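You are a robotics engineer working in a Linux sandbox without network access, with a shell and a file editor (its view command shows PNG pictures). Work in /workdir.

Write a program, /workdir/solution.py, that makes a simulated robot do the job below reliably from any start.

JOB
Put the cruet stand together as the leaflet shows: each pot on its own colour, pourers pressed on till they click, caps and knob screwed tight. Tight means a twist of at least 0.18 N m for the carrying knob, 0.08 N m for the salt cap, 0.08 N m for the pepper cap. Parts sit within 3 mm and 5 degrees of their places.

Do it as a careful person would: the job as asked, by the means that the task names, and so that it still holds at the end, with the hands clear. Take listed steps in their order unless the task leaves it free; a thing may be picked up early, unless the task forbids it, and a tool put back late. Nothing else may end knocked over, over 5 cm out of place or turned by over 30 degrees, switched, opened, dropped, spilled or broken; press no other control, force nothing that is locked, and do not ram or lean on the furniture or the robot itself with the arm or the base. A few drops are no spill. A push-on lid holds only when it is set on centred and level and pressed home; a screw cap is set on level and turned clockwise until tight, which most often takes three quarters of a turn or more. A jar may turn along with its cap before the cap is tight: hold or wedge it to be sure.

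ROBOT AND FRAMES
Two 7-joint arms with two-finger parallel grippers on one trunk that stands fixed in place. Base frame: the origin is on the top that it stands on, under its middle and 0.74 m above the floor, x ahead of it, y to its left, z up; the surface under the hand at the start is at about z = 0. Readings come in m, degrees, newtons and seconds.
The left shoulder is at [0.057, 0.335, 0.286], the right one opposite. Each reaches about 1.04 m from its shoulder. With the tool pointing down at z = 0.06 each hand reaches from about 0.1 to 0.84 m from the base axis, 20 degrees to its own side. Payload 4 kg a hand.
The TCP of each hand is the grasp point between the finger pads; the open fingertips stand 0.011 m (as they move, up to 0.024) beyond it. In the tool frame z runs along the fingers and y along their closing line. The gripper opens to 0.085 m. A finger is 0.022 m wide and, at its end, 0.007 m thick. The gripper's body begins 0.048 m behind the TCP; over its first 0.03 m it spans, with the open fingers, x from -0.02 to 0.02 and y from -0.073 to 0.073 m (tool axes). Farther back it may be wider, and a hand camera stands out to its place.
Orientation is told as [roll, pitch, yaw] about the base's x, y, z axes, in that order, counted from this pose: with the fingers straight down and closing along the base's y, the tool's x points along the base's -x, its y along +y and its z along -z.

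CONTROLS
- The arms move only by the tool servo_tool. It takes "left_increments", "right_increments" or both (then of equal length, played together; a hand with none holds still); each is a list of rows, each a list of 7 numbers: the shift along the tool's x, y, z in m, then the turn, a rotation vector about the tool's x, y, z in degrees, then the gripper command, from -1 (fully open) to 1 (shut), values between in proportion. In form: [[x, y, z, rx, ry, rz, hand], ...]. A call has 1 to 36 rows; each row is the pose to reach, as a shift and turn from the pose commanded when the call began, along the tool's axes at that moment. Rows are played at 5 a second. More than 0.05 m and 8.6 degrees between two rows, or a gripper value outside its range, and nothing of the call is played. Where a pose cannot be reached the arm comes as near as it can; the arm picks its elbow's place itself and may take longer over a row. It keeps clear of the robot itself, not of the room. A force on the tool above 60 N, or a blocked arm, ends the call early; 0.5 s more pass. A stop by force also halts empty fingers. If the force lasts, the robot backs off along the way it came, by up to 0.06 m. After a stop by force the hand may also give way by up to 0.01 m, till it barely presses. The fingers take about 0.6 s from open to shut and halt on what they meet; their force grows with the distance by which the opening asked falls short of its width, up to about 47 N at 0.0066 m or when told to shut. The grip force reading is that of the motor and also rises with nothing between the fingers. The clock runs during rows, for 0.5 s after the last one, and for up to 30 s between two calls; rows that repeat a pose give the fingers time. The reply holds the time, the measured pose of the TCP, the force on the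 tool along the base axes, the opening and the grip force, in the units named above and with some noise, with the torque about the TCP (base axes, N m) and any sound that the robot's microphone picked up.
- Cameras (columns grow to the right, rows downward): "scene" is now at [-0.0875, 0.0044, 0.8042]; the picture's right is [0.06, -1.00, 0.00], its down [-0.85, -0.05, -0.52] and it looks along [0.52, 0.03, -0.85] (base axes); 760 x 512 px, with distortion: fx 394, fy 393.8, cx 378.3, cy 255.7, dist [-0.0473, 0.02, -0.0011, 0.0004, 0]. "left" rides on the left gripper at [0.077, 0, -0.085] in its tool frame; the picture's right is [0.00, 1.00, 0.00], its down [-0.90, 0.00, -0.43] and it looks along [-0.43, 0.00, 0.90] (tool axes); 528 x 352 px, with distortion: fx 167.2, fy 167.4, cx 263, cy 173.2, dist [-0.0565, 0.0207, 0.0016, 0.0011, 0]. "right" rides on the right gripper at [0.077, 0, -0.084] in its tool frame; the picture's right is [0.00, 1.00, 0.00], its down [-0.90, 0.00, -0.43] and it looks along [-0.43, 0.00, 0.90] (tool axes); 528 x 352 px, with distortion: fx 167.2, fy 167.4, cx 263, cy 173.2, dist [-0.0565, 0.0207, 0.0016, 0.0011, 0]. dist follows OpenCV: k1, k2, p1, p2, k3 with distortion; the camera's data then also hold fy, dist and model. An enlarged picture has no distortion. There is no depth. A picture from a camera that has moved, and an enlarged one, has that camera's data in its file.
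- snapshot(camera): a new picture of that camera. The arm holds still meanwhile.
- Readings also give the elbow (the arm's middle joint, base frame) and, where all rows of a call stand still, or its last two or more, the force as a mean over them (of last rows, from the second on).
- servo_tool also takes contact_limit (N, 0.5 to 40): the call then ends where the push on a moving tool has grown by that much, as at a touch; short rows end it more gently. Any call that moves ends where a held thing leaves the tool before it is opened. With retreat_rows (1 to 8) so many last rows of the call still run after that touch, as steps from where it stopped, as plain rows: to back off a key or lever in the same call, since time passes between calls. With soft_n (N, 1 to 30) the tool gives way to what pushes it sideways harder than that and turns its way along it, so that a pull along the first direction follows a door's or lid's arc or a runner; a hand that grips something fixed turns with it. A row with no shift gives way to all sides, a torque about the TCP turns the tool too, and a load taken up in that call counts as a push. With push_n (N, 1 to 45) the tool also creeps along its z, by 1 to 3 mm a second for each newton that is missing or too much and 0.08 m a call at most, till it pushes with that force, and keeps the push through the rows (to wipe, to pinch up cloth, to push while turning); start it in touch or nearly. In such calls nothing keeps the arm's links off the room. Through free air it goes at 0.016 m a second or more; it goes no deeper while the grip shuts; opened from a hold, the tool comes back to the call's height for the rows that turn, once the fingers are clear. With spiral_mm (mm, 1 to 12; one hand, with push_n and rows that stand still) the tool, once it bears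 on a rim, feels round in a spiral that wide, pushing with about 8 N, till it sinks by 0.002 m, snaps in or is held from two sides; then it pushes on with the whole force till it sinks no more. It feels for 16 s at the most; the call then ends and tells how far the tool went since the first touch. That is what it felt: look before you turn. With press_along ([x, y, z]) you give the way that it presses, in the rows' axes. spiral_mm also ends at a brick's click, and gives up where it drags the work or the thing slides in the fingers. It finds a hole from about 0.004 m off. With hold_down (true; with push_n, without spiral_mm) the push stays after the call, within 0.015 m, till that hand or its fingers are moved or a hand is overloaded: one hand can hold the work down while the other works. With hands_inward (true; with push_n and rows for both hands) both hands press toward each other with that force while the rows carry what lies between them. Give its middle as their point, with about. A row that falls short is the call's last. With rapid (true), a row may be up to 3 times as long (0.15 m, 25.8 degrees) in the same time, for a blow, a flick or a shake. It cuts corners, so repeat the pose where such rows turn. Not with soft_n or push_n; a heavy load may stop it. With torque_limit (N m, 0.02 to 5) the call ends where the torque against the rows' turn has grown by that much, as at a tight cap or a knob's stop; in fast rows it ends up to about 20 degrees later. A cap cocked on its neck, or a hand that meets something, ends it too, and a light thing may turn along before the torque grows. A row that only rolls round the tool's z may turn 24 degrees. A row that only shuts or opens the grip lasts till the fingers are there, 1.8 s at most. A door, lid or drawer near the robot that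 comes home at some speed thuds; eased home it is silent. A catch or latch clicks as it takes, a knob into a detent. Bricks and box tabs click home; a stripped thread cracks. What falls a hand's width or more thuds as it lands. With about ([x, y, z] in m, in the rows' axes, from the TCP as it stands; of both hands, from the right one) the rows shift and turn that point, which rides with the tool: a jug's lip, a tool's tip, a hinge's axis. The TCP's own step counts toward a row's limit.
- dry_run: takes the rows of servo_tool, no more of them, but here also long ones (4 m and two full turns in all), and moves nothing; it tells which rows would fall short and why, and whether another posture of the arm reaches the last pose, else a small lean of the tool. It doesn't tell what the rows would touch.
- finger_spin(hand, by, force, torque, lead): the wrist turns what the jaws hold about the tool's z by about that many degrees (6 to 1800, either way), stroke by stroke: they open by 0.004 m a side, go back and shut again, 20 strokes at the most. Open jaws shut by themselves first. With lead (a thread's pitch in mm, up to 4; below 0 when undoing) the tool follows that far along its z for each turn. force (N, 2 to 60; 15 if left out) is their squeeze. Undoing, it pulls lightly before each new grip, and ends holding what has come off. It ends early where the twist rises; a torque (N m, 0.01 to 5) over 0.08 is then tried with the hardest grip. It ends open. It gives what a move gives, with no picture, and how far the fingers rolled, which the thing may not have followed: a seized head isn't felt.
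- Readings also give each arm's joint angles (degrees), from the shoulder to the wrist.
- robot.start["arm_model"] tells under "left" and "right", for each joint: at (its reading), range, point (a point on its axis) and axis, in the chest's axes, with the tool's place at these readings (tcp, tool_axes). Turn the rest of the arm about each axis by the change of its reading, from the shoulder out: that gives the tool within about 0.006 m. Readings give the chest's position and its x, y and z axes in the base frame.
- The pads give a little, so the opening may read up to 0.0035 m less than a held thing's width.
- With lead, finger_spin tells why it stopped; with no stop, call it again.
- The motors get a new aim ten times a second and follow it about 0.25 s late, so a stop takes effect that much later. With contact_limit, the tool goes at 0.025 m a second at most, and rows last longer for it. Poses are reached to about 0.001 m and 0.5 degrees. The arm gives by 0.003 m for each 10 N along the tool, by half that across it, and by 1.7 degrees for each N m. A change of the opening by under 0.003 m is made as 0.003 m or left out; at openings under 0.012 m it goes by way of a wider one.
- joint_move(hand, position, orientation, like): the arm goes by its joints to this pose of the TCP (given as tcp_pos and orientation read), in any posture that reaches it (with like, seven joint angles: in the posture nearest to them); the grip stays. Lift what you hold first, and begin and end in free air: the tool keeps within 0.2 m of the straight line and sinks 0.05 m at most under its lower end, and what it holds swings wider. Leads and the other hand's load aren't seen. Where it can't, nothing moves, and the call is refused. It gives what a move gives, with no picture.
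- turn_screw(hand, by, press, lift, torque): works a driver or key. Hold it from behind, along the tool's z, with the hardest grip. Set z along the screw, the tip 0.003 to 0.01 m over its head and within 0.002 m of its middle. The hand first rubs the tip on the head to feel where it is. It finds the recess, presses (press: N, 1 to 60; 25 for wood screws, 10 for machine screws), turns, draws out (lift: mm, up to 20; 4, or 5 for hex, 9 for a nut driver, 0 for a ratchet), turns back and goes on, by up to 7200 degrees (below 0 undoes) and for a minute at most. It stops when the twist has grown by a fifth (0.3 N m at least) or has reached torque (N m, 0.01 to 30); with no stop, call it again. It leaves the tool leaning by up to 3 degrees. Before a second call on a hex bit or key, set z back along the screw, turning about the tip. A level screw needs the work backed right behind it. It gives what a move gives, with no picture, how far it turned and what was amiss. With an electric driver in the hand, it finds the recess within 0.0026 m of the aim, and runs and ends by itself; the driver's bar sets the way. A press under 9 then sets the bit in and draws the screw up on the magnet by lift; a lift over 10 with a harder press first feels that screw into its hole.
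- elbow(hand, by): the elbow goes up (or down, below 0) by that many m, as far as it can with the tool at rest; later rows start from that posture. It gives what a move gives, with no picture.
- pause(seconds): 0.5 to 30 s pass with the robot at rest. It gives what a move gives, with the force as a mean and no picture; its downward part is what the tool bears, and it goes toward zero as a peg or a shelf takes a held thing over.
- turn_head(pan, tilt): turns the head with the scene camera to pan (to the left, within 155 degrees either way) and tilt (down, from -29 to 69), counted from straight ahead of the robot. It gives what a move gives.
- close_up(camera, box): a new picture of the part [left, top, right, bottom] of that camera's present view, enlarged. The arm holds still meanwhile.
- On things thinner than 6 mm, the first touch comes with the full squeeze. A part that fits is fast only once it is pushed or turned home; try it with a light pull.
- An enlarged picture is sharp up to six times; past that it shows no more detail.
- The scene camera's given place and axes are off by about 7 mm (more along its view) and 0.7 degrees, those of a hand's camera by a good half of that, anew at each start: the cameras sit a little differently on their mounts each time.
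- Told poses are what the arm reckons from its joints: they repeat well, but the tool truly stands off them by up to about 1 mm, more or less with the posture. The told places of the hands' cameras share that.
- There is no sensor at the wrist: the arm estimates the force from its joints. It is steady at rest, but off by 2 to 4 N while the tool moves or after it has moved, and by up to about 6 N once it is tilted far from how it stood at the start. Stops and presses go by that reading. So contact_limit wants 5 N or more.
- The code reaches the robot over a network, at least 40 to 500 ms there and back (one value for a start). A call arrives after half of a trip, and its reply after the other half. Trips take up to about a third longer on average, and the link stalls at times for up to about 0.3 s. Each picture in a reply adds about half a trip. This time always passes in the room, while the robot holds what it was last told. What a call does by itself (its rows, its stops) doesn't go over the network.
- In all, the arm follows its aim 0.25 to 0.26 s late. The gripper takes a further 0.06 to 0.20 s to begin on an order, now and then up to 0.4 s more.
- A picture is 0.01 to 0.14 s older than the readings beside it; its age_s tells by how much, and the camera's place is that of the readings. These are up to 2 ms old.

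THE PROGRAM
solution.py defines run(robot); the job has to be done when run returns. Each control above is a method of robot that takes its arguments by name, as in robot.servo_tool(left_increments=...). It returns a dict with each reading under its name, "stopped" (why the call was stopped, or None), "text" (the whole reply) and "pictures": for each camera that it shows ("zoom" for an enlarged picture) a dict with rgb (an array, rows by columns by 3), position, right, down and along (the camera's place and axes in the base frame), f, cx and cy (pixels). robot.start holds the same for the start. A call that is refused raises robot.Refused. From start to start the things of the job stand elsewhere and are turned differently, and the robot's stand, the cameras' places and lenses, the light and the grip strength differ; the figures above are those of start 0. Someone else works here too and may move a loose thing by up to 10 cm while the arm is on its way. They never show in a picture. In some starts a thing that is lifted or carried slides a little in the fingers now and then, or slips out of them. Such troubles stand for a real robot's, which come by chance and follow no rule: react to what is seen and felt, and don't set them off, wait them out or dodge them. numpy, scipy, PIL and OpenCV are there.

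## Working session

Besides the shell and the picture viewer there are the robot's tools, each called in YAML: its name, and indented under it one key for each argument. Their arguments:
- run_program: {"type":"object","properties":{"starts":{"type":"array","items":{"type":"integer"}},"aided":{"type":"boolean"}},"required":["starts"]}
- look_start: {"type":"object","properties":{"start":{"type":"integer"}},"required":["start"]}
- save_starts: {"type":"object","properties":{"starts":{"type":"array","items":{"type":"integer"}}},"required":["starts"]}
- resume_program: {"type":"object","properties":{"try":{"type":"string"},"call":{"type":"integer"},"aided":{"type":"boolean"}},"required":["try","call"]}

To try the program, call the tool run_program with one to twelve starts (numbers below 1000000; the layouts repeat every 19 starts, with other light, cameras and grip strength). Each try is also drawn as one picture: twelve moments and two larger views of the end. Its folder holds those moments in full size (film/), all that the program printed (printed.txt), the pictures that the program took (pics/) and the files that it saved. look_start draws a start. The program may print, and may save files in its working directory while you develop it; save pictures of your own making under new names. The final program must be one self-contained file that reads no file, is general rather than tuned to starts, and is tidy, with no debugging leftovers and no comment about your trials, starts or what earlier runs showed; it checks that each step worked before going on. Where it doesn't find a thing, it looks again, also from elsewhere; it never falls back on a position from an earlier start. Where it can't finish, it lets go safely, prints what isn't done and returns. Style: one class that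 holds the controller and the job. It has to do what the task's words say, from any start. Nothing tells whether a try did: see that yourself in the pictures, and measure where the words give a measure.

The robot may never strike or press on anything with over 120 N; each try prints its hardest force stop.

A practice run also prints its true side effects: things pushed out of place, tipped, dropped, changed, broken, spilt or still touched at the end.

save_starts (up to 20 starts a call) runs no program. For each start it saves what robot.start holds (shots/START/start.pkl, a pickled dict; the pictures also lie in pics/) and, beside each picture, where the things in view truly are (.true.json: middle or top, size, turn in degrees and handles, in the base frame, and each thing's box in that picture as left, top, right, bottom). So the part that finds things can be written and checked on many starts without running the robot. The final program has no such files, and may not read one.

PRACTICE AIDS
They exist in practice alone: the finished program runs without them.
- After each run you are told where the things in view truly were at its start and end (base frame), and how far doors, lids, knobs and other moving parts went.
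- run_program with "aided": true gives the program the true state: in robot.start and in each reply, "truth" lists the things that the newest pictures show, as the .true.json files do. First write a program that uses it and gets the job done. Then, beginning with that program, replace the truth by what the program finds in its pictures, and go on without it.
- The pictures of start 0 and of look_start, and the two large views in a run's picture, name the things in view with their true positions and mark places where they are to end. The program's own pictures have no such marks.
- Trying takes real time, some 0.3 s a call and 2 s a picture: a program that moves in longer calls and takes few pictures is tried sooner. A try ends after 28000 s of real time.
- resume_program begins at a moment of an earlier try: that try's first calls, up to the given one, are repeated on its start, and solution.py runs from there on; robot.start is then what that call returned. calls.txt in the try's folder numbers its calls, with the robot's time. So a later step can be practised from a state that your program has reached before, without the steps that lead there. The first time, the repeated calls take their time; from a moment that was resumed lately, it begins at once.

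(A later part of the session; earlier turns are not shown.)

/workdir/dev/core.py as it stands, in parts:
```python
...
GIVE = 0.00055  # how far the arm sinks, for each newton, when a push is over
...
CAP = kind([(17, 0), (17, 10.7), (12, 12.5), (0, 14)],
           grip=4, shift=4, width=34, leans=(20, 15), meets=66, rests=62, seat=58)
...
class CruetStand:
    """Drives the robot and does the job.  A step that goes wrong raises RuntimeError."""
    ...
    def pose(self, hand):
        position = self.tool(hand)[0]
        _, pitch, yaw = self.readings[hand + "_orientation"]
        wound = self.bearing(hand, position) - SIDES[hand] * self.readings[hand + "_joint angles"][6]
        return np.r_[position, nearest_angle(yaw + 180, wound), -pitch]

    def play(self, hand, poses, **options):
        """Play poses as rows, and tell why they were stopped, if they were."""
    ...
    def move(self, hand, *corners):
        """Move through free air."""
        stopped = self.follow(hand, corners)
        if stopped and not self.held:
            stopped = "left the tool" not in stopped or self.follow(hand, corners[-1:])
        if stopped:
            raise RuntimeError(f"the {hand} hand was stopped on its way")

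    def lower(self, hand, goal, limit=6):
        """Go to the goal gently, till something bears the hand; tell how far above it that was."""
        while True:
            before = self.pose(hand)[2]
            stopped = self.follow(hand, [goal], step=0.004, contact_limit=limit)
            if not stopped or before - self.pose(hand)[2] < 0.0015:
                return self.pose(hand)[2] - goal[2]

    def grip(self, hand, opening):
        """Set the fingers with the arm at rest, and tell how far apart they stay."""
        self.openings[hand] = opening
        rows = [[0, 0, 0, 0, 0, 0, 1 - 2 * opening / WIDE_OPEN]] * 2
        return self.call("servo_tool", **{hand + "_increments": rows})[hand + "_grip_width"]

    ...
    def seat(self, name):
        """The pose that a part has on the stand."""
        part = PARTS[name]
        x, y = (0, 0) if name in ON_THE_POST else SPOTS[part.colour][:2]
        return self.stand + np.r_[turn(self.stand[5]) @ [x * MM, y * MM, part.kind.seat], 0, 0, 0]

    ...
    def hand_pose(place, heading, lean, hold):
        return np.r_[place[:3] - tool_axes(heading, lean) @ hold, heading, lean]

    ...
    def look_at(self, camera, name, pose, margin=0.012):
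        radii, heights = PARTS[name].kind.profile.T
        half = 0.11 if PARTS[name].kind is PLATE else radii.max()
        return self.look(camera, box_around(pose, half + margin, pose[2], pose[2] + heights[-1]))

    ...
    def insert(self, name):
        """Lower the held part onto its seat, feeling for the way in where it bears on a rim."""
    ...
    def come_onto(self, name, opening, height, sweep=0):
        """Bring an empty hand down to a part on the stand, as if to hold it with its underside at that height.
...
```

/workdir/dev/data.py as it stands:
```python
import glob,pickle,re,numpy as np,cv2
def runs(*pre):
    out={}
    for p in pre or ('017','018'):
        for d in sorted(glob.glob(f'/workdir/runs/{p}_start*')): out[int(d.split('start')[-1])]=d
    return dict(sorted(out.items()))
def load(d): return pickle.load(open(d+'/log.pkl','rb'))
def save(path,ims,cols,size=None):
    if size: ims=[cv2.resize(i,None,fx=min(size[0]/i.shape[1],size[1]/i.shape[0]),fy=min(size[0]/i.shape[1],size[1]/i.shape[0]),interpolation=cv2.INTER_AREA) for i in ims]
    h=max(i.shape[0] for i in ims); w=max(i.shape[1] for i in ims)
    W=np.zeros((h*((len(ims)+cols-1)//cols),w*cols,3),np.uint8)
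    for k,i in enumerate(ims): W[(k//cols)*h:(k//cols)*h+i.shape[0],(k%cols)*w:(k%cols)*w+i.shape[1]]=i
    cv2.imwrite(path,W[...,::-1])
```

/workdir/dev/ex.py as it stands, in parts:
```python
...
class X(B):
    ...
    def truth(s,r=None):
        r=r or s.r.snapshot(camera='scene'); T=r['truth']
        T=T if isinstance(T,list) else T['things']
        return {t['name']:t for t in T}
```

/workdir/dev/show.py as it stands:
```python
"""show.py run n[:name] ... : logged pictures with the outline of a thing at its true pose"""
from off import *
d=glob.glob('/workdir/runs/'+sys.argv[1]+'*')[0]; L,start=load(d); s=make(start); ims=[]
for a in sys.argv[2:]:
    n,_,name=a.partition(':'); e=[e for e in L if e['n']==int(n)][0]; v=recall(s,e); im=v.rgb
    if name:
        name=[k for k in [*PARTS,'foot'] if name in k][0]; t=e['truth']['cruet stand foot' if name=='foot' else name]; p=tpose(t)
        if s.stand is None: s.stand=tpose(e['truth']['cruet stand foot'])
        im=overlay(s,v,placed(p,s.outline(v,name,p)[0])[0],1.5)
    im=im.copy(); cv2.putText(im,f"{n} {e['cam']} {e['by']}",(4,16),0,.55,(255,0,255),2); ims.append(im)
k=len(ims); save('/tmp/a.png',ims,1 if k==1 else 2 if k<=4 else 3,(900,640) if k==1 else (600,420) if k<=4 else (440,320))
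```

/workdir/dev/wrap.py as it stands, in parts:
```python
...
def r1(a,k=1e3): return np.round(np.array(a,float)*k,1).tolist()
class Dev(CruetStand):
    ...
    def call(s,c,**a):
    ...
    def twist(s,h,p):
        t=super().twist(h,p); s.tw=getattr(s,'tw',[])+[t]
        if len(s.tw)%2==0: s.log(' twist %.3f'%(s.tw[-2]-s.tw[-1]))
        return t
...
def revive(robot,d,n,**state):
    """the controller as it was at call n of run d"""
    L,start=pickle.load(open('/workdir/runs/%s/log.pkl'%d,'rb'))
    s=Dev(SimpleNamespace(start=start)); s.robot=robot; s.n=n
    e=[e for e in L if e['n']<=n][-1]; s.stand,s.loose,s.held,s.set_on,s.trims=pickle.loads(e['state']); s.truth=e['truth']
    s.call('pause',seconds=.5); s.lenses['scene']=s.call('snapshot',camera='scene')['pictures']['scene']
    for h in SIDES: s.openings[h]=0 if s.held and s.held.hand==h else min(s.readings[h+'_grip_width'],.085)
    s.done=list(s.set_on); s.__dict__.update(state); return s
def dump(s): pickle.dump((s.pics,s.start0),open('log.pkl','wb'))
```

```bash
cd /workdir/dev; python3 sum.py 024; grep -h spot ../runs/024_start4/dev.txt | head -9 | cut -c1-110;  grep -h spot ../runs/024_start6/dev.txt | head -4 | cut -c1-110; grep -h "pepper cap" ../runs/024_start7/dev.txt | grep done
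```

```text
## 024_start1 carr knob@115 SLID@128[-1,0/-0].43>.77 T[0,-0/0] 34; vine crue@182 SLID@195[0,-0/-0].27>.48 T[1,0/1]; oil pour@210 SLID@227[-0,-0/-0].28>.62 T[-1,-0/0]; vine pour@250 p.02(90.1)@257 p.02(90.2)@257 !!the vinegar pourer is not where it was@257; pepp shak@333 SLID@346[0,0/-0].40>.72 T[1,-1/0] SLID@351[-0,-0/-0].44>.66 T[0,-1/0] c.34(1.7)@361; salt cap@361 SLID@374[-0,-0/0].66>.87 T[1,-0/0] SLID@379[0,-0/-0].65>.91 T[1,-0/0] (10) 9 17; pepp cap@471 (10) 12 14; toot pot@610 SLID@625[2,-3/-1].39>.74 T[1,-0/0] same@630[-0,0/0].64>.65 T[-2,3/1]
## 024_start2 hand slee@83 SLID@100[0,1/0].50>.73 T[0,0/0]; carr knob@112 SPIRAL@134 17 28; oil crue@156 SLID@175[-0,-0/-0].34>.62 T[0,-1/1]; oil pour@214 p.03(67.0)@222 p.02(67.2)@222 !!the oil pourer is not where it was@222; oil pour@224 SLID@241[-1,1/0].36>.65 T[-0,-0/0] SPIRAL@253; salt shak@310 SLID@328[0,0/-0].47>.69 T[1,-0/0]; salt cap@368 SLID@390[-0,-1/0].46>.88 T[0,-0/0] (10) 12 10 19; pepp cap@488 (10) 8 14; piri bott@600 SLID@613[1,-0/-0].42>.65 T[1,-1/0]; toot pot@628 SLID@643[1,-4/-2].36>.66 T[0,0/0] SLID@648[-0,1/1].26>.70 T[-2,4/2]
## 024_start4 
## 024_start6 
## 024_start7 hand slee@85 p.34(2.5)@94 p.76(2.6)@94 SLID@101[-1,2/1].24>.54 T[-2,1/1] SPIRAL@110 t.70(3.1)@114 c.75(2.6)@115; carr knob@115 p.59(2.8)@122 p.29(2.9)@122 !!the carrying knob is not where it was@122; carr knob@124 p.34(2.4)@130 t.67(2.9)@137 t.68(2.9)@146 c.22(3.6)@147 t.64(2.7)@149 c.56(3.0)@150 t.69(2.9)@152 22 23 31 t.79(2.8)@168 c.75(2.6)@169; oil crue@169 c.32(0.8)@198; vine crue@198 SLID@212[1,-0/-0].40>.66 T[1,-0/0] SLID@217[0,-0/-0].36>.66 T[0,0/0]; oil pour@227 p.31(1.1)@235; salt shak@306 SLID@319[-2,2/-1].34>.65 T[0,-0/0] same@324[0,-1/0].55>.65 T[2,-2/1]; pepp shak@334 SLID@348[-0,2/2].34>.56 T[-0,0/0]; salt cap@363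 SLID@380[1,-1/3].53>.76 T[0,0/0] same@385[0,-1/0].64>.77 T[-0,1/3] (10) 8 9 16; pepp cap@483 p.50(2.8)@492 p.40(2.9)@492 SLID@503[-2,1/-2].39>.61 T[-1,1/0] (7) 6 15; piri bott@576 p.34(2.7)@584 p.48(3.1)@584 t.73(2.8)@596
## 024_start9 hand slee@84 SLID@101[-0,0/-0].28>.61 T[0,-0/0]; carr knob@113 13 34; vine pour@252 SLID@264[-1,0/-0].31>.65 T[-0,-1/0]; pepp shak@320 SLID@337[1,4/3].18>.59 T[1,2/0] same@342[-0,0/-0].41>.58 T[2,-2/3]; salt cap@352 SLID@369[1,-1/-0].40>.81 T[1,-0/0] (10) 6 12 22; pepp cap@471 SLID@491[-1,2/-4].30>.55 T[0,0/1] (2) 9 (6) -6 19; piri bott@577 SLID@593[-0,-3/-1].26>.56 T[-0,-0/0] SLID@598[0,-1/-0].34>.59 T[-1,3/1]; toot pot@608 SLID@624[1,-4/-2].34>.67 T[0,-0/1] same@629[-1,2/2].45>.62 T[-2,4/2]
8 21   spot search 8 foot sup 0.93 err [1.9, 9.8] z0 tilt 0 yaw 0.4
10 43   spot look_at_foot 10 foot sup 0.96 err [-1.4, -4.6] z0 tilt 0 yaw 0.1
12 48   spot look_at_foot 12 foot sup 0.88 err [3.9, -3.5] z0 tilt 0 yaw 0.0
14 52   spot look_at_foot 14 foot sup 0.91 err [4.5, -0.7] z0 tilt 0 yaw 0.1
16 56   spot look_at_foot 16 foot sup 0.89 err [1.6, -5.7] z0 tilt 0 yaw 0.1
18 61   spot look_at_foot 18 foot sup 0.91 err [-3.4, -1.6] z0 tilt 0 yaw 0.1
20 65   spot look_at_foot 20 foot sup 0.91 err [-1.4, 4.0] z0 tilt 0 yaw 0.1
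22 69   spot look_at_foot 22 foot sup 0.91 err [-3.0, 2.4] z0 tilt 0 yaw 0.1
25 79   spot look_at_foot 25 foot sup 0.93 err [1.9, 9.8] z0 tilt 0 yaw 0.4
8 20   spot search 8 foot sup 0.60 err [-15.3, -10.7] z0 tilt 0 yaw -0.0
10 41   spot look_at_foot 10 foot sup 0.00 
13 46   spot search 13 foot sup 0.61 err [-15.3, -10.6] z0 tilt 0 yaw -0.0
15 68   spot look_at_foot 15 foot sup 0.00 
576 1340 == done pepper cap ([0.54, -0.007, 0.066], [0.059, 0.073], 0)
```

```bash
cd /workdir/dev && grep -h "spot look_at_foot.*0.00" ../runs/024_start4/dev.txt | head -2 | cut -c1-60; python3 show.py 024_start6 10:foot && cp /tmp/a.png /tmp/b.png; python3 show.py 024_start4 $(grep -h "spot look_at_foot.*0.00" ../runs/024_start4/dev.txt | head -1 | cut -d' ' -f1):foot; cp /tmp/a.png /tmp/c.png; python3 show.py 024_start7 10:foot 14:foot 18:foot 22:foot; python3 - <<'E'
from data import *
save('/tmp/a.png',[cv2.imread(f)[...,::-1] for f in ('/tmp/b.png','/tmp/c.png','/tmp/a.png')],2,(640,450))
E
grep "fit calibrate" ../runs/024_start7/dev.txt | head -8 | cut -c1-150
```

```text
34 112   spot look_at_foot 34 foot sup 0.00 
45 154   spot look_at_foot 45 foot sup 0.00 
22 68   fit calibrate [10] foot sup 0.75 [504.3, -26.4, -2.8] moved [0.2, 0.5, -2.8] [-0.5, 0.3, 0.2] err [4.3, 3.6] z-3 tilt 0 yaw 0.2
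22 68   fit calibrate [12] foot sup 0.78 [498.9, -28.6, -3.2] moved [-0.7, -1.8, -3.2] [-0.4, 0.1, -0.1] err [-1.1, 1.4] z-3 tilt 0 yaw 0.4
22 68   fit calibrate [14] foot sup 0.88 [499.6, -28.4, -0.6] moved [0.2, -0.0, -0.6] [-0.4, -0.1, 0.0] err [-0.4, 1.6] z-1 tilt 0 yaw 0.3
22 68   fit calibrate [16] foot sup 0.95 [502.0, -26.4, -1.6] moved [-0.3, 0.4, -1.6] [-0.2, 0.1, -0.0] err [2.0, 3.6] z-2 tilt 0 yaw 0.2
22 68   fit calibrate [18] foot sup 0.79 [505.1, -28.8, -1.7] moved [-0.2, 0.8, -1.7] [-0.5, 0.1, -0.2] err [5.1, 1.2] z-2 tilt 0 yaw 0.0
22 68   fit calibrate [20] foot sup 0.87 [503.4, -31.8, -2.2] moved [0.9, -0.1, -2.2] [-0.0, -0.5, 0.1] err [3.4, -1.8] z-2 tilt 0 yaw 0.2
22 68   fit calibrate [22] foot sup 0.88 [505.8, -30.5, -1.1] moved [0.6, 0.3, -1.1] [-0.3, -0.0, -0.1] err [5.8, -0.5] z-1 tilt 0 yaw 0.2
22 68   fit calibrate [10, 12, 14] foot sup 0.67 [502.5, -29.1, 0.0] moved [0.0, -0.0, 0.0] [0.0, 0.0, -0.0] err [2.5, 0.9] z0 tilt 0 yaw 0.0
```

View /tmp/a.png

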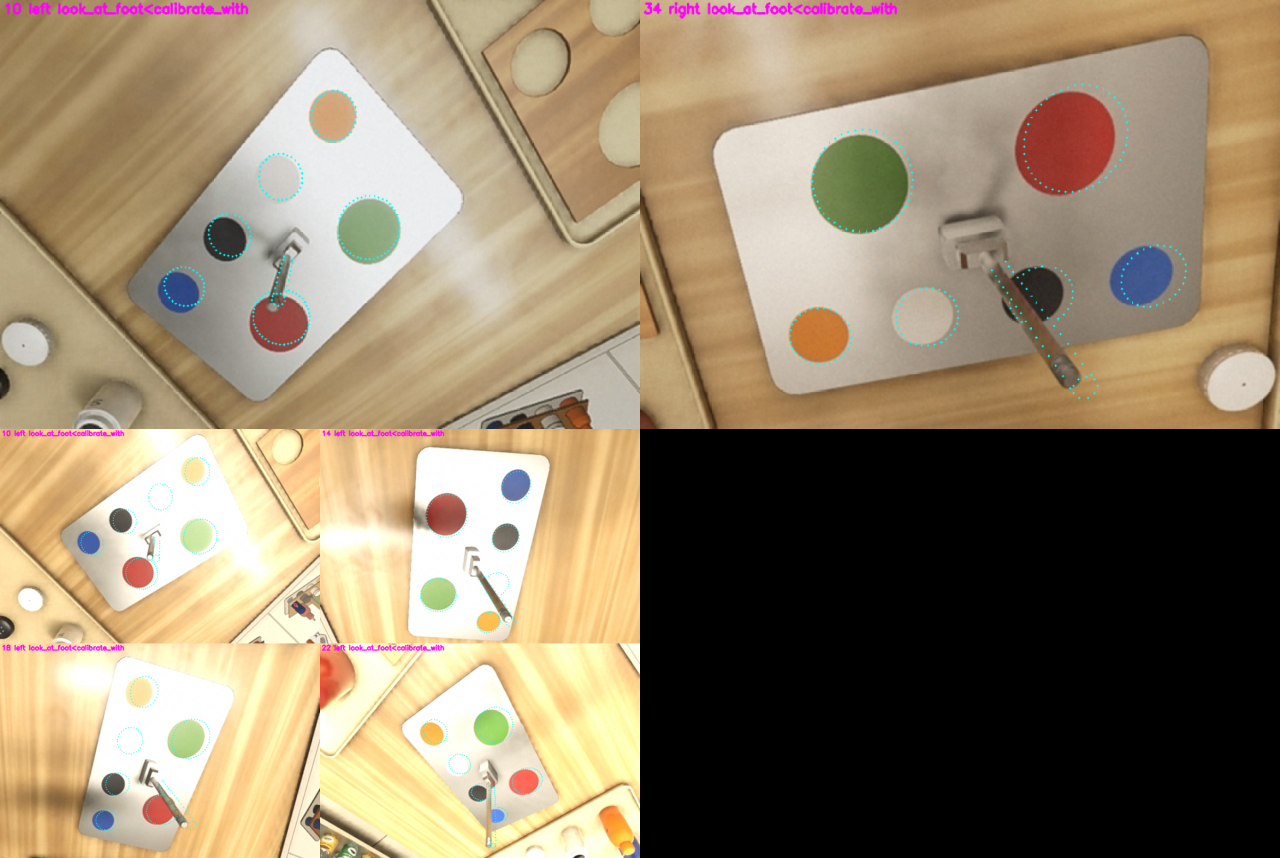

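```bash
cd /workdir/dev && awk '$1>=505 && $1<=576' ../runs/024_start7/dev.txt | grep -e push_n -e twist -e fit -e pause | sed 's/J67.*//; s/  \. //' | cut -c1-135; python3 - <<'E'
from off import *
L,_=load('/workdir/runs/024_start7')
for e in L:
    if 505<e['n']<600: t=e['truth']; print(e['n'],t['pepper cap']['yaw'],t['pepper shaker']['yaw'],(t['pepper cap']['yaw']-t['pepper shaker']['yaw'])%360,t['pepper cap']['foot_top_z'][0],t['pepper cap']['tilt'],end=' | ')
E
```

```text
505 1203   fit aim [505] pepper shaker sup 0.44 [539.5, -6.2, 6.0] moved [-0.1, 0.2, 0.0] [0.0, 0.0, 0.0] err [0.5, 0.8] z0 tilt 0
512 1214   fit match [512] holder plate sup 0.81 [500.9, -28.1, 30.0] moved [0.8, -0.2, 0.0] [0.0, 0.0, 0.0] err [0.9, 0.9] z0 tilt 0 y
513 1214   fit confirm [513] pepper cap sup 0.69 [539.8, -6.1, 62.0] moved [-0.6, 0.5, 0.0] [0.0, 0.0, 0.0] err [0.8, 0.9] z0 tilt 0
515 1218   fit match [515] holder plate sup 0.75 [501.2, -28.2, 30.0] moved [0.4, -0.1, 0.0] [0.0, 0.0, 0.1] err [1.2, 0.8] z0 tilt 0 y
522 1235 servo l 13 {'push_n': 20} [543.6, -7.7, 84.9] [-14.9, 14.5] F [-6.3, 5.8, 19.4] Tz 0.06 w 0.034 
523 1237 pause r 0  [448.9, -420.3, 360.2] [-0.3, -0.1] F [1.6, 0.5, 0.3] Tz -0.08 w 0.04 
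523 1237  twist 0.003
528 1247 servo l 13 {'push_n': 20} [542.9, -7.4, 84.8] [-15.2, 14.6] F [-5.7, 5.9, 16.8] Tz 0.14 w 0.0332 
529 1249 pause r 0  [448.8, -420.3, 360.2] [-0.3, -0.1] F [1.6, 0.5, 0.4] Tz -0.07 w 0.04 
529 1249  twist 0.002
534 1260 servo l 13 {'push_n': 20} [543.7, -7.8, 84.9] [-15.1, 14.6] F [-7.6, 4.8, 20.4] Tz 0.14 w 0.0336 
535 1261 pause r 0  [448.8, -420.3, 360.2] [-0.3, -0.1] F [1.6, 0.6, 0.4] Tz -0.08 w 0.04 
535 1261  twist -0.008
540 1272 servo l 13 {'push_n': 20} [543.4, -8.1, 83.6] [-15.1, 14.8] F [-5.8, 4.4, 20.8] Tz 0.15 w 0.034 
541 1274 pause r 0  [448.8, -420.4, 360.2] [-0.3, -0.1] F [1.4, 0.4, 0.3] Tz -0.06 w 0.04 
541 1274  twist -0.008
546 1284 servo l 13 {'push_n': 20} [543.2, -7.7, 84.0] [-15.0, 14.8] F [-7.2, 3.5, 18.9] Tz 0.13 w 0.0332 
547 1286 pause r 0  [448.8, -420.3, 360.2] [-0.3, -0.1] F [1.6, 0.3, 0.4] Tz -0.06 w 0.04 
547 1286  twist 0.012
552 1296 servo l 13 {'push_n': 20} [543.9, -7.5, 83.4] [-15.2, 14.6] F [-5.0, 3.7, 19.5] Tz -0.01 w 0.0332 
553 1298 pause r 0  [448.8, -420.3, 360.2] [-0.3, -0.1] F [1.5, 0.5, 0.4] Tz -0.06 w 0.04 
553 1298  twist 0.000
558 1309 servo l 13 {'push_n': 20} [543.3, -6.9, 82.7] [-15.0, 14.6] F [-7.7, 4.4, 21.4] Tz 0.03 w 0.0336 
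559 1310 pause r 0  [448.8, -420.3, 360.2] [-0.3, -0.1] F [1.4, 0.6, 0.3] Tz -0.06 w 0.04 
559 1310  twist 0.032
564 1321 servo l 13 {'push_n': 20} [542.8, -7.2, 83.0] [-15.1, 14.8] F [-8.2, 5.6, 20.1] Tz 0.18 w 0.0336 
565 1322 pause r 0  [448.8, -420.3, 360.2] [-0.3, -0.1] F [1.4, 0.6, 0.4] Tz -0.05 w 0.04 
565 1322  twist 0.062
570 1333 servo l 13 {'push_n': np.int64(28)} [544.0, -7.1, 82.6] [-14.9, 14.8] F [-9.1, 5.7, 27.8] Tz 0.21 w 0.0332 
571 1335 pause r 0  [448.8, -420.3, 360.3] [-0.3, -0.1] F [1.3, 0.7, 0.4] Tz -0.06 w 0.04 
571 1335  twist 0.153
575 1340   fit match [575] holder plate sup 0.63 [501.4, -27.9, 30.0] moved [0.2, 0.3, 0.0] [0.0, 0.0, -0.3] err [1.4, 1.1] z0 tilt 0 y
576 1340   fit confirm [576] pepper cap sup 0.73 [540.7, -5.8, 58.0] moved [-0.3, 0.7, 0.0] [0.0, 0.0, 0.0] err [0.7, 1.2] z-1 tilt 0
512 143.0 49.0 94.0 0.062 0 | 513 143.0 49.0 94.0 0.062 0 | 515 143.0 49.0 94.0 0.062 0 | 575 -121.0 20.0 219.0 0.059 0 | 576 -121.0 20.0 219.0 0.059 0 | 579 -121.0 20.0 219.0 0.059 0 | 580 -121.0 20.0 219.0 0.059 0 | 584 -121.0 20.0 219.0 0.059 0 | 588 -121.0 20.0 219.0 0.059 0 | 590 -121.0 20.0 219.0 0.059 0 | 591 -121.0 20.0 219.0 0.059 0 | 595 -121.0 20.0 219.0 0.059 0 | 596 -121.0 20.0 219.0 0.059 0 | 
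```

```bash
cd /workdir/dev && cat > x1.py <<'E'
from wrap import *
def run(robot):
    s=revive(robot,'024_start7',513); name='pepper cap'; s.bad_headings=[]
    hand,middle,lean=s.come_onto(name,0.0,CAP.rests+.02,35); print(hand,middle,lean)
    place,hold=s.seat(name),s.hold(CAP,lean); opening=.04; push=0
    def at(z,a): return s.hand_pose(np.r_[place[:2],z],middle+a,lean,hold)
    def touch():
        s.move(hand,at(.085,0)+[0,0,GIVE*push,0,0]); s.grip(hand,0); s.move(hand,at(.08,0)); s.lower(hand,at(.062,0)); z=s.pose(hand)[2]; F=s.readings[hand+'_force'][2]
        s.move(hand,at(.08,0)); s.grip(hand,.044); s.move(hand,at(.064,0)); return round(z*1e3,2),F
    print('touch',touch(),touch())
    plan=[(20,35,max(.060-.0004*k,.0575)) for k in range(8)]+[(28,35,.0575)]+[(14,35,.061)]*3+[(20,10,.061)]*2+[(28,10,.061)]*3+[(36,10,.061)]*2
    for k,(p,sw,z) in enumerate(plan):
        arc=[at(z,a) for a in np.linspace(sw,-sw,11 if sw>20 else 4)]
        s.openings[hand]=opening
        if push: s.play(hand,[s.pose(hand)+[0,0,GIVE*push,0,0]])
        s.move(hand,arc[0]); s.grip(hand,0); z0=s.pose(hand)[2]; push=p
        s.play(hand,[s.pose(hand)]*3+arc[1:],push_n=push)
        T=CruetStand.twist(s,hand,name); s.call('pause',seconds=1); T-=CruetStand.twist(s,hand,name); F=s.readings[hand+'_force']
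        s.look_at(hand,name,place); c,h=s.truth[name],s.truth['pepper shaker']; z1=s.pose(hand)[2]
        s.grip(hand,opening)
        print(s.n-1,p,sw,'T%.0f'%(T*100),np.round(F).astype(int).tolist(),r1([z0,z1]),int(h['yaw']),round((c['yaw']-h['yaw'])%360),int(c['foot_top_z'][0]*1e3),int(h['foot_top_z'][0]*1e3))
        if k in(8,11,18): print('touch',touch()); push=0
    dump(s)
E
cat > ../solution.py <<'E'
import sys
sys.path.insert(0,'/workdir/dev')
from x1 import run
E
```

```text
(no output)
```

resume_program:
  try: "024_start7"
  call: 513
  aided: true

```text
start 7: the program ran to its end; ended at 1491 s after 177 calls; force stops 0; side effects: none; picture: runs/025_start7/film.png
truly, at the start (base frame, m): cruet stand foot middle [0.5, -0.03, 0.079], turned 82.0 degrees; holder plate middle [0.437, -0.29, 0.012], turned 90.0 degrees; handle sleeve middle [0.4, 0.3, 0.054], turned 90.0 degrees; oil cruet middle [0.553, -0.352, 0.059], turned 90.0 degrees; vinegar cruet middle [0.553, -0.228, 0.059], turned 90.0 degrees; salt shaker middle [0.47, 0.16, 0.034], turned 90.0 degrees; pepper shaker middle [0.472, 0.277, 0.034], turned 1.0 degrees; piri-piri bottle middle [0.4, 0.16, 0.047], turned 90.0 degrees; toothpick pot middle [0.4, 0.23, 0.041], turned 90.0 degrees; carrying knob middle [0.528, 0.289, 0.019], turned 47.0 degrees; oil pourer middle [0.613, -0.318, 0.023], turned 90.0 degrees; vinegar pourer middle [0.613, -0.262, 0.023], turned 90.0 degrees; salt cap middle [0.545, 0.16, 0.011], turned 90.0 degrees; pepper cap middle [0.545, 0.23, 0.011], turned 90.0 degrees; cruet stand leaflet middle [0.2, -0.004, 0.133], turned 101.0 degrees; cruet tray middle [0.505, -0.29, 0.006], turned 90.0 degrees
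truly, at the end (base frame, m): cruet stand foot middle [0.5, -0.03, 0.079], turned 81.0 degrees; holder plate middle [0.5, -0.03, 0.038], turned 81.0 degrees; handle sleeve middle [0.499, -0.03, 0.096], turned 73.0 degrees; oil cruet middle [0.462, -0.071, 0.061], turned 131.0 degrees; vinegar cruet middle [0.476, 0.022, 0.061], turned 174.0 degrees; salt shaker middle [0.532, -0.061, 0.036], turned -98.0 degrees; pepper shaker middle [0.541, -0.008, 0.036], turned 172.0 degrees; piri-piri bottle middle [0.399, 0.159, 0.047], turned 90.0 degrees; toothpick pot middle [0.4, 0.23, 0.041], turned 90.0 degrees; carrying knob middle [0.5, -0.03, 0.161], turned -56.0 degrees; oil pourer middle [0.462, -0.071, 0.125], turned 85.0 degrees; vinegar pourer middle [0.476, 0.022, 0.125], turned 169.0 degrees; salt cap middle [0.532, -0.061, 0.065], turned -54.0 degrees; pepper cap middle [0.541, -0.008, 0.065], turned -95.0 degrees; shaker tray middle [0.505, 0.229, 0.013], turned 90.0 degrees; cruet tray middle [0.505, -0.29, 0.006], turned 90.0 degrees
left 19.833364600577745 15
touch (np.float64(104.8), -1.3) (np.float64(104.9), -0.4)
541 20 35 T0 [-6, 4, 20] [87.9, 87.2] 49 25 62 6
548 20 35 T1 [-6, 4, 20] [86.8, 85.5] 47 316 61 6
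555 20 35 T-1 [-6, 4, 19] [86.1, 85.1] 47 247 61 6
562 20 35 T0 [-5, 4, 20] [85.0, 83.5] 46 178 60 6
569 20 35 T0 [-4, 3, 19] [85.0, 84.7] 44 109 60 6
576 20 35 T2 [-4, 3, 19] [84.6, 83.4] 44 42 60 6
583 20 35 T4 [-5, 4, 20] [84.9, 82.4] 37 340 59 6
590 20 35 T0 [-6, 5, 18] [84.1, 83.1] 32 274 59 6
597 28 35 T5 [-5, 6, 28] [84.6, 82.3] 25 214 59 6
touch (np.float64(101.5), -1.2)
611 14 35 T-2 [-4, 1, 14] [88.5, 87.8] 25 145 58 6
618 14 35 T5 [-5, 3, 15] [87.6, 87.1] -4 103 58 6
625 14 35 T7 [-5, 4, 14] [87.9, 87.3] -65 94 58 6
touch (np.float64(100.9), -0.4)
639 20 10 T9 [-6, 4, 19] [88.1, 87.2] -86 94 58 6
646 20 10 T6 [-6, 4, 19] [87.8, 85.0] -100 93 58 6
653 28 10 T14 [-8, 6, 26] [89.0, 85.5] -122 93 58 6
660 28 10 T7 [-5, 5, 22] [88.1, 82.6] -132 93 58 6
667 28 10 T6 [-9, 6, 26] [88.2, 85.0] -153 93 58 6
674 36 10 T15 [-11, 8, 33] [88.0, 81.7] -169 93 58 6
681 36 10 T6 [-7, 5, 33] [87.5, 82.6] 173 93 58 6
touch (np.float64(100.9), -1.1)
```

```bash
cd /workdir/dev && python3 show.py 025_start7 541 583 597 625 646 653 660 674 681
```

```text
(no output)
```

View /tmp/a.png

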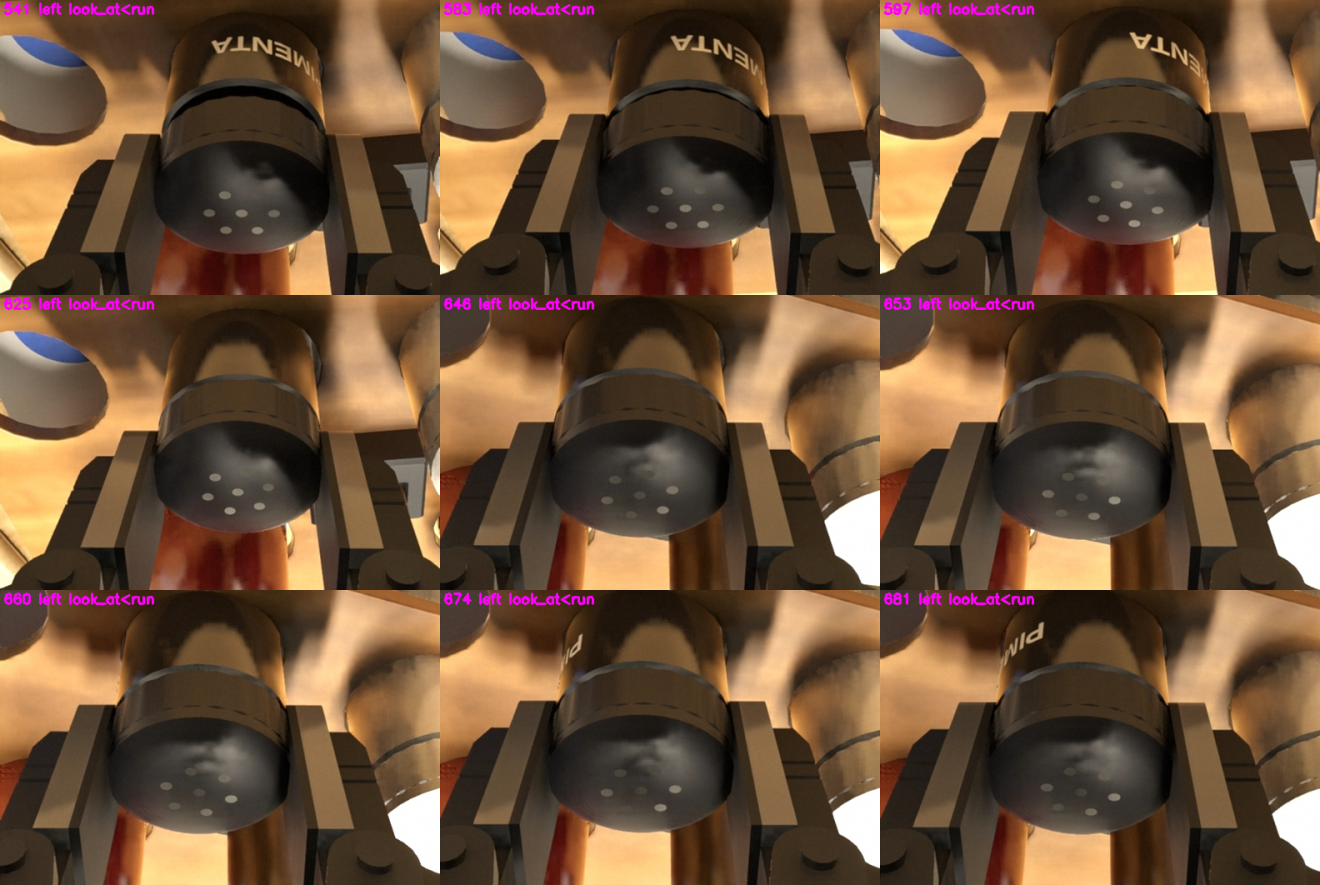

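```bash
cd /workdir/runs && for d in 021_start0 021_start3 024_start1 024_start2 024_start7 024_start9; do echo -n "$d: "; grep -B1 "push_n': 20} .* w 0.01" $d/dev.txt | grep contact_limit | sed -E 's/.*servo (.).*\[[-0-9.]+, [-0-9.]+, ([0-9.]+)\] \[.*/\1\2/' | tr '\n' ' '; echo -n " picks: "; grep -B1 " w 0.0[23]" $d/dev.txt >/dev/null; awk '/== mount/{n=$5" "$6} /TOUCH/{if(n~/cap|pourer/){match($0,/\[[-0-9.]+, [-0-9.]+, [0-9.]+\]/); s=substr($0,RSTART,RLENGTH); split(s,a,", "); z=a[3]+0; if(z<45) printf "%s %s %s; ",n,$5,z}}' $d/dev.txt; echo; done
```

```text
021_start0: r147.5 r147.8  picks: 
021_start3: r148.5 r149.0  picks: 
024_start1: r147.8 r147.9  picks: 
024_start2: r148.2 r147.8  picks: 
024_start7: r148.3 r148.0  picks: 
024_start9: r147.9 r147.6  picks: 
```

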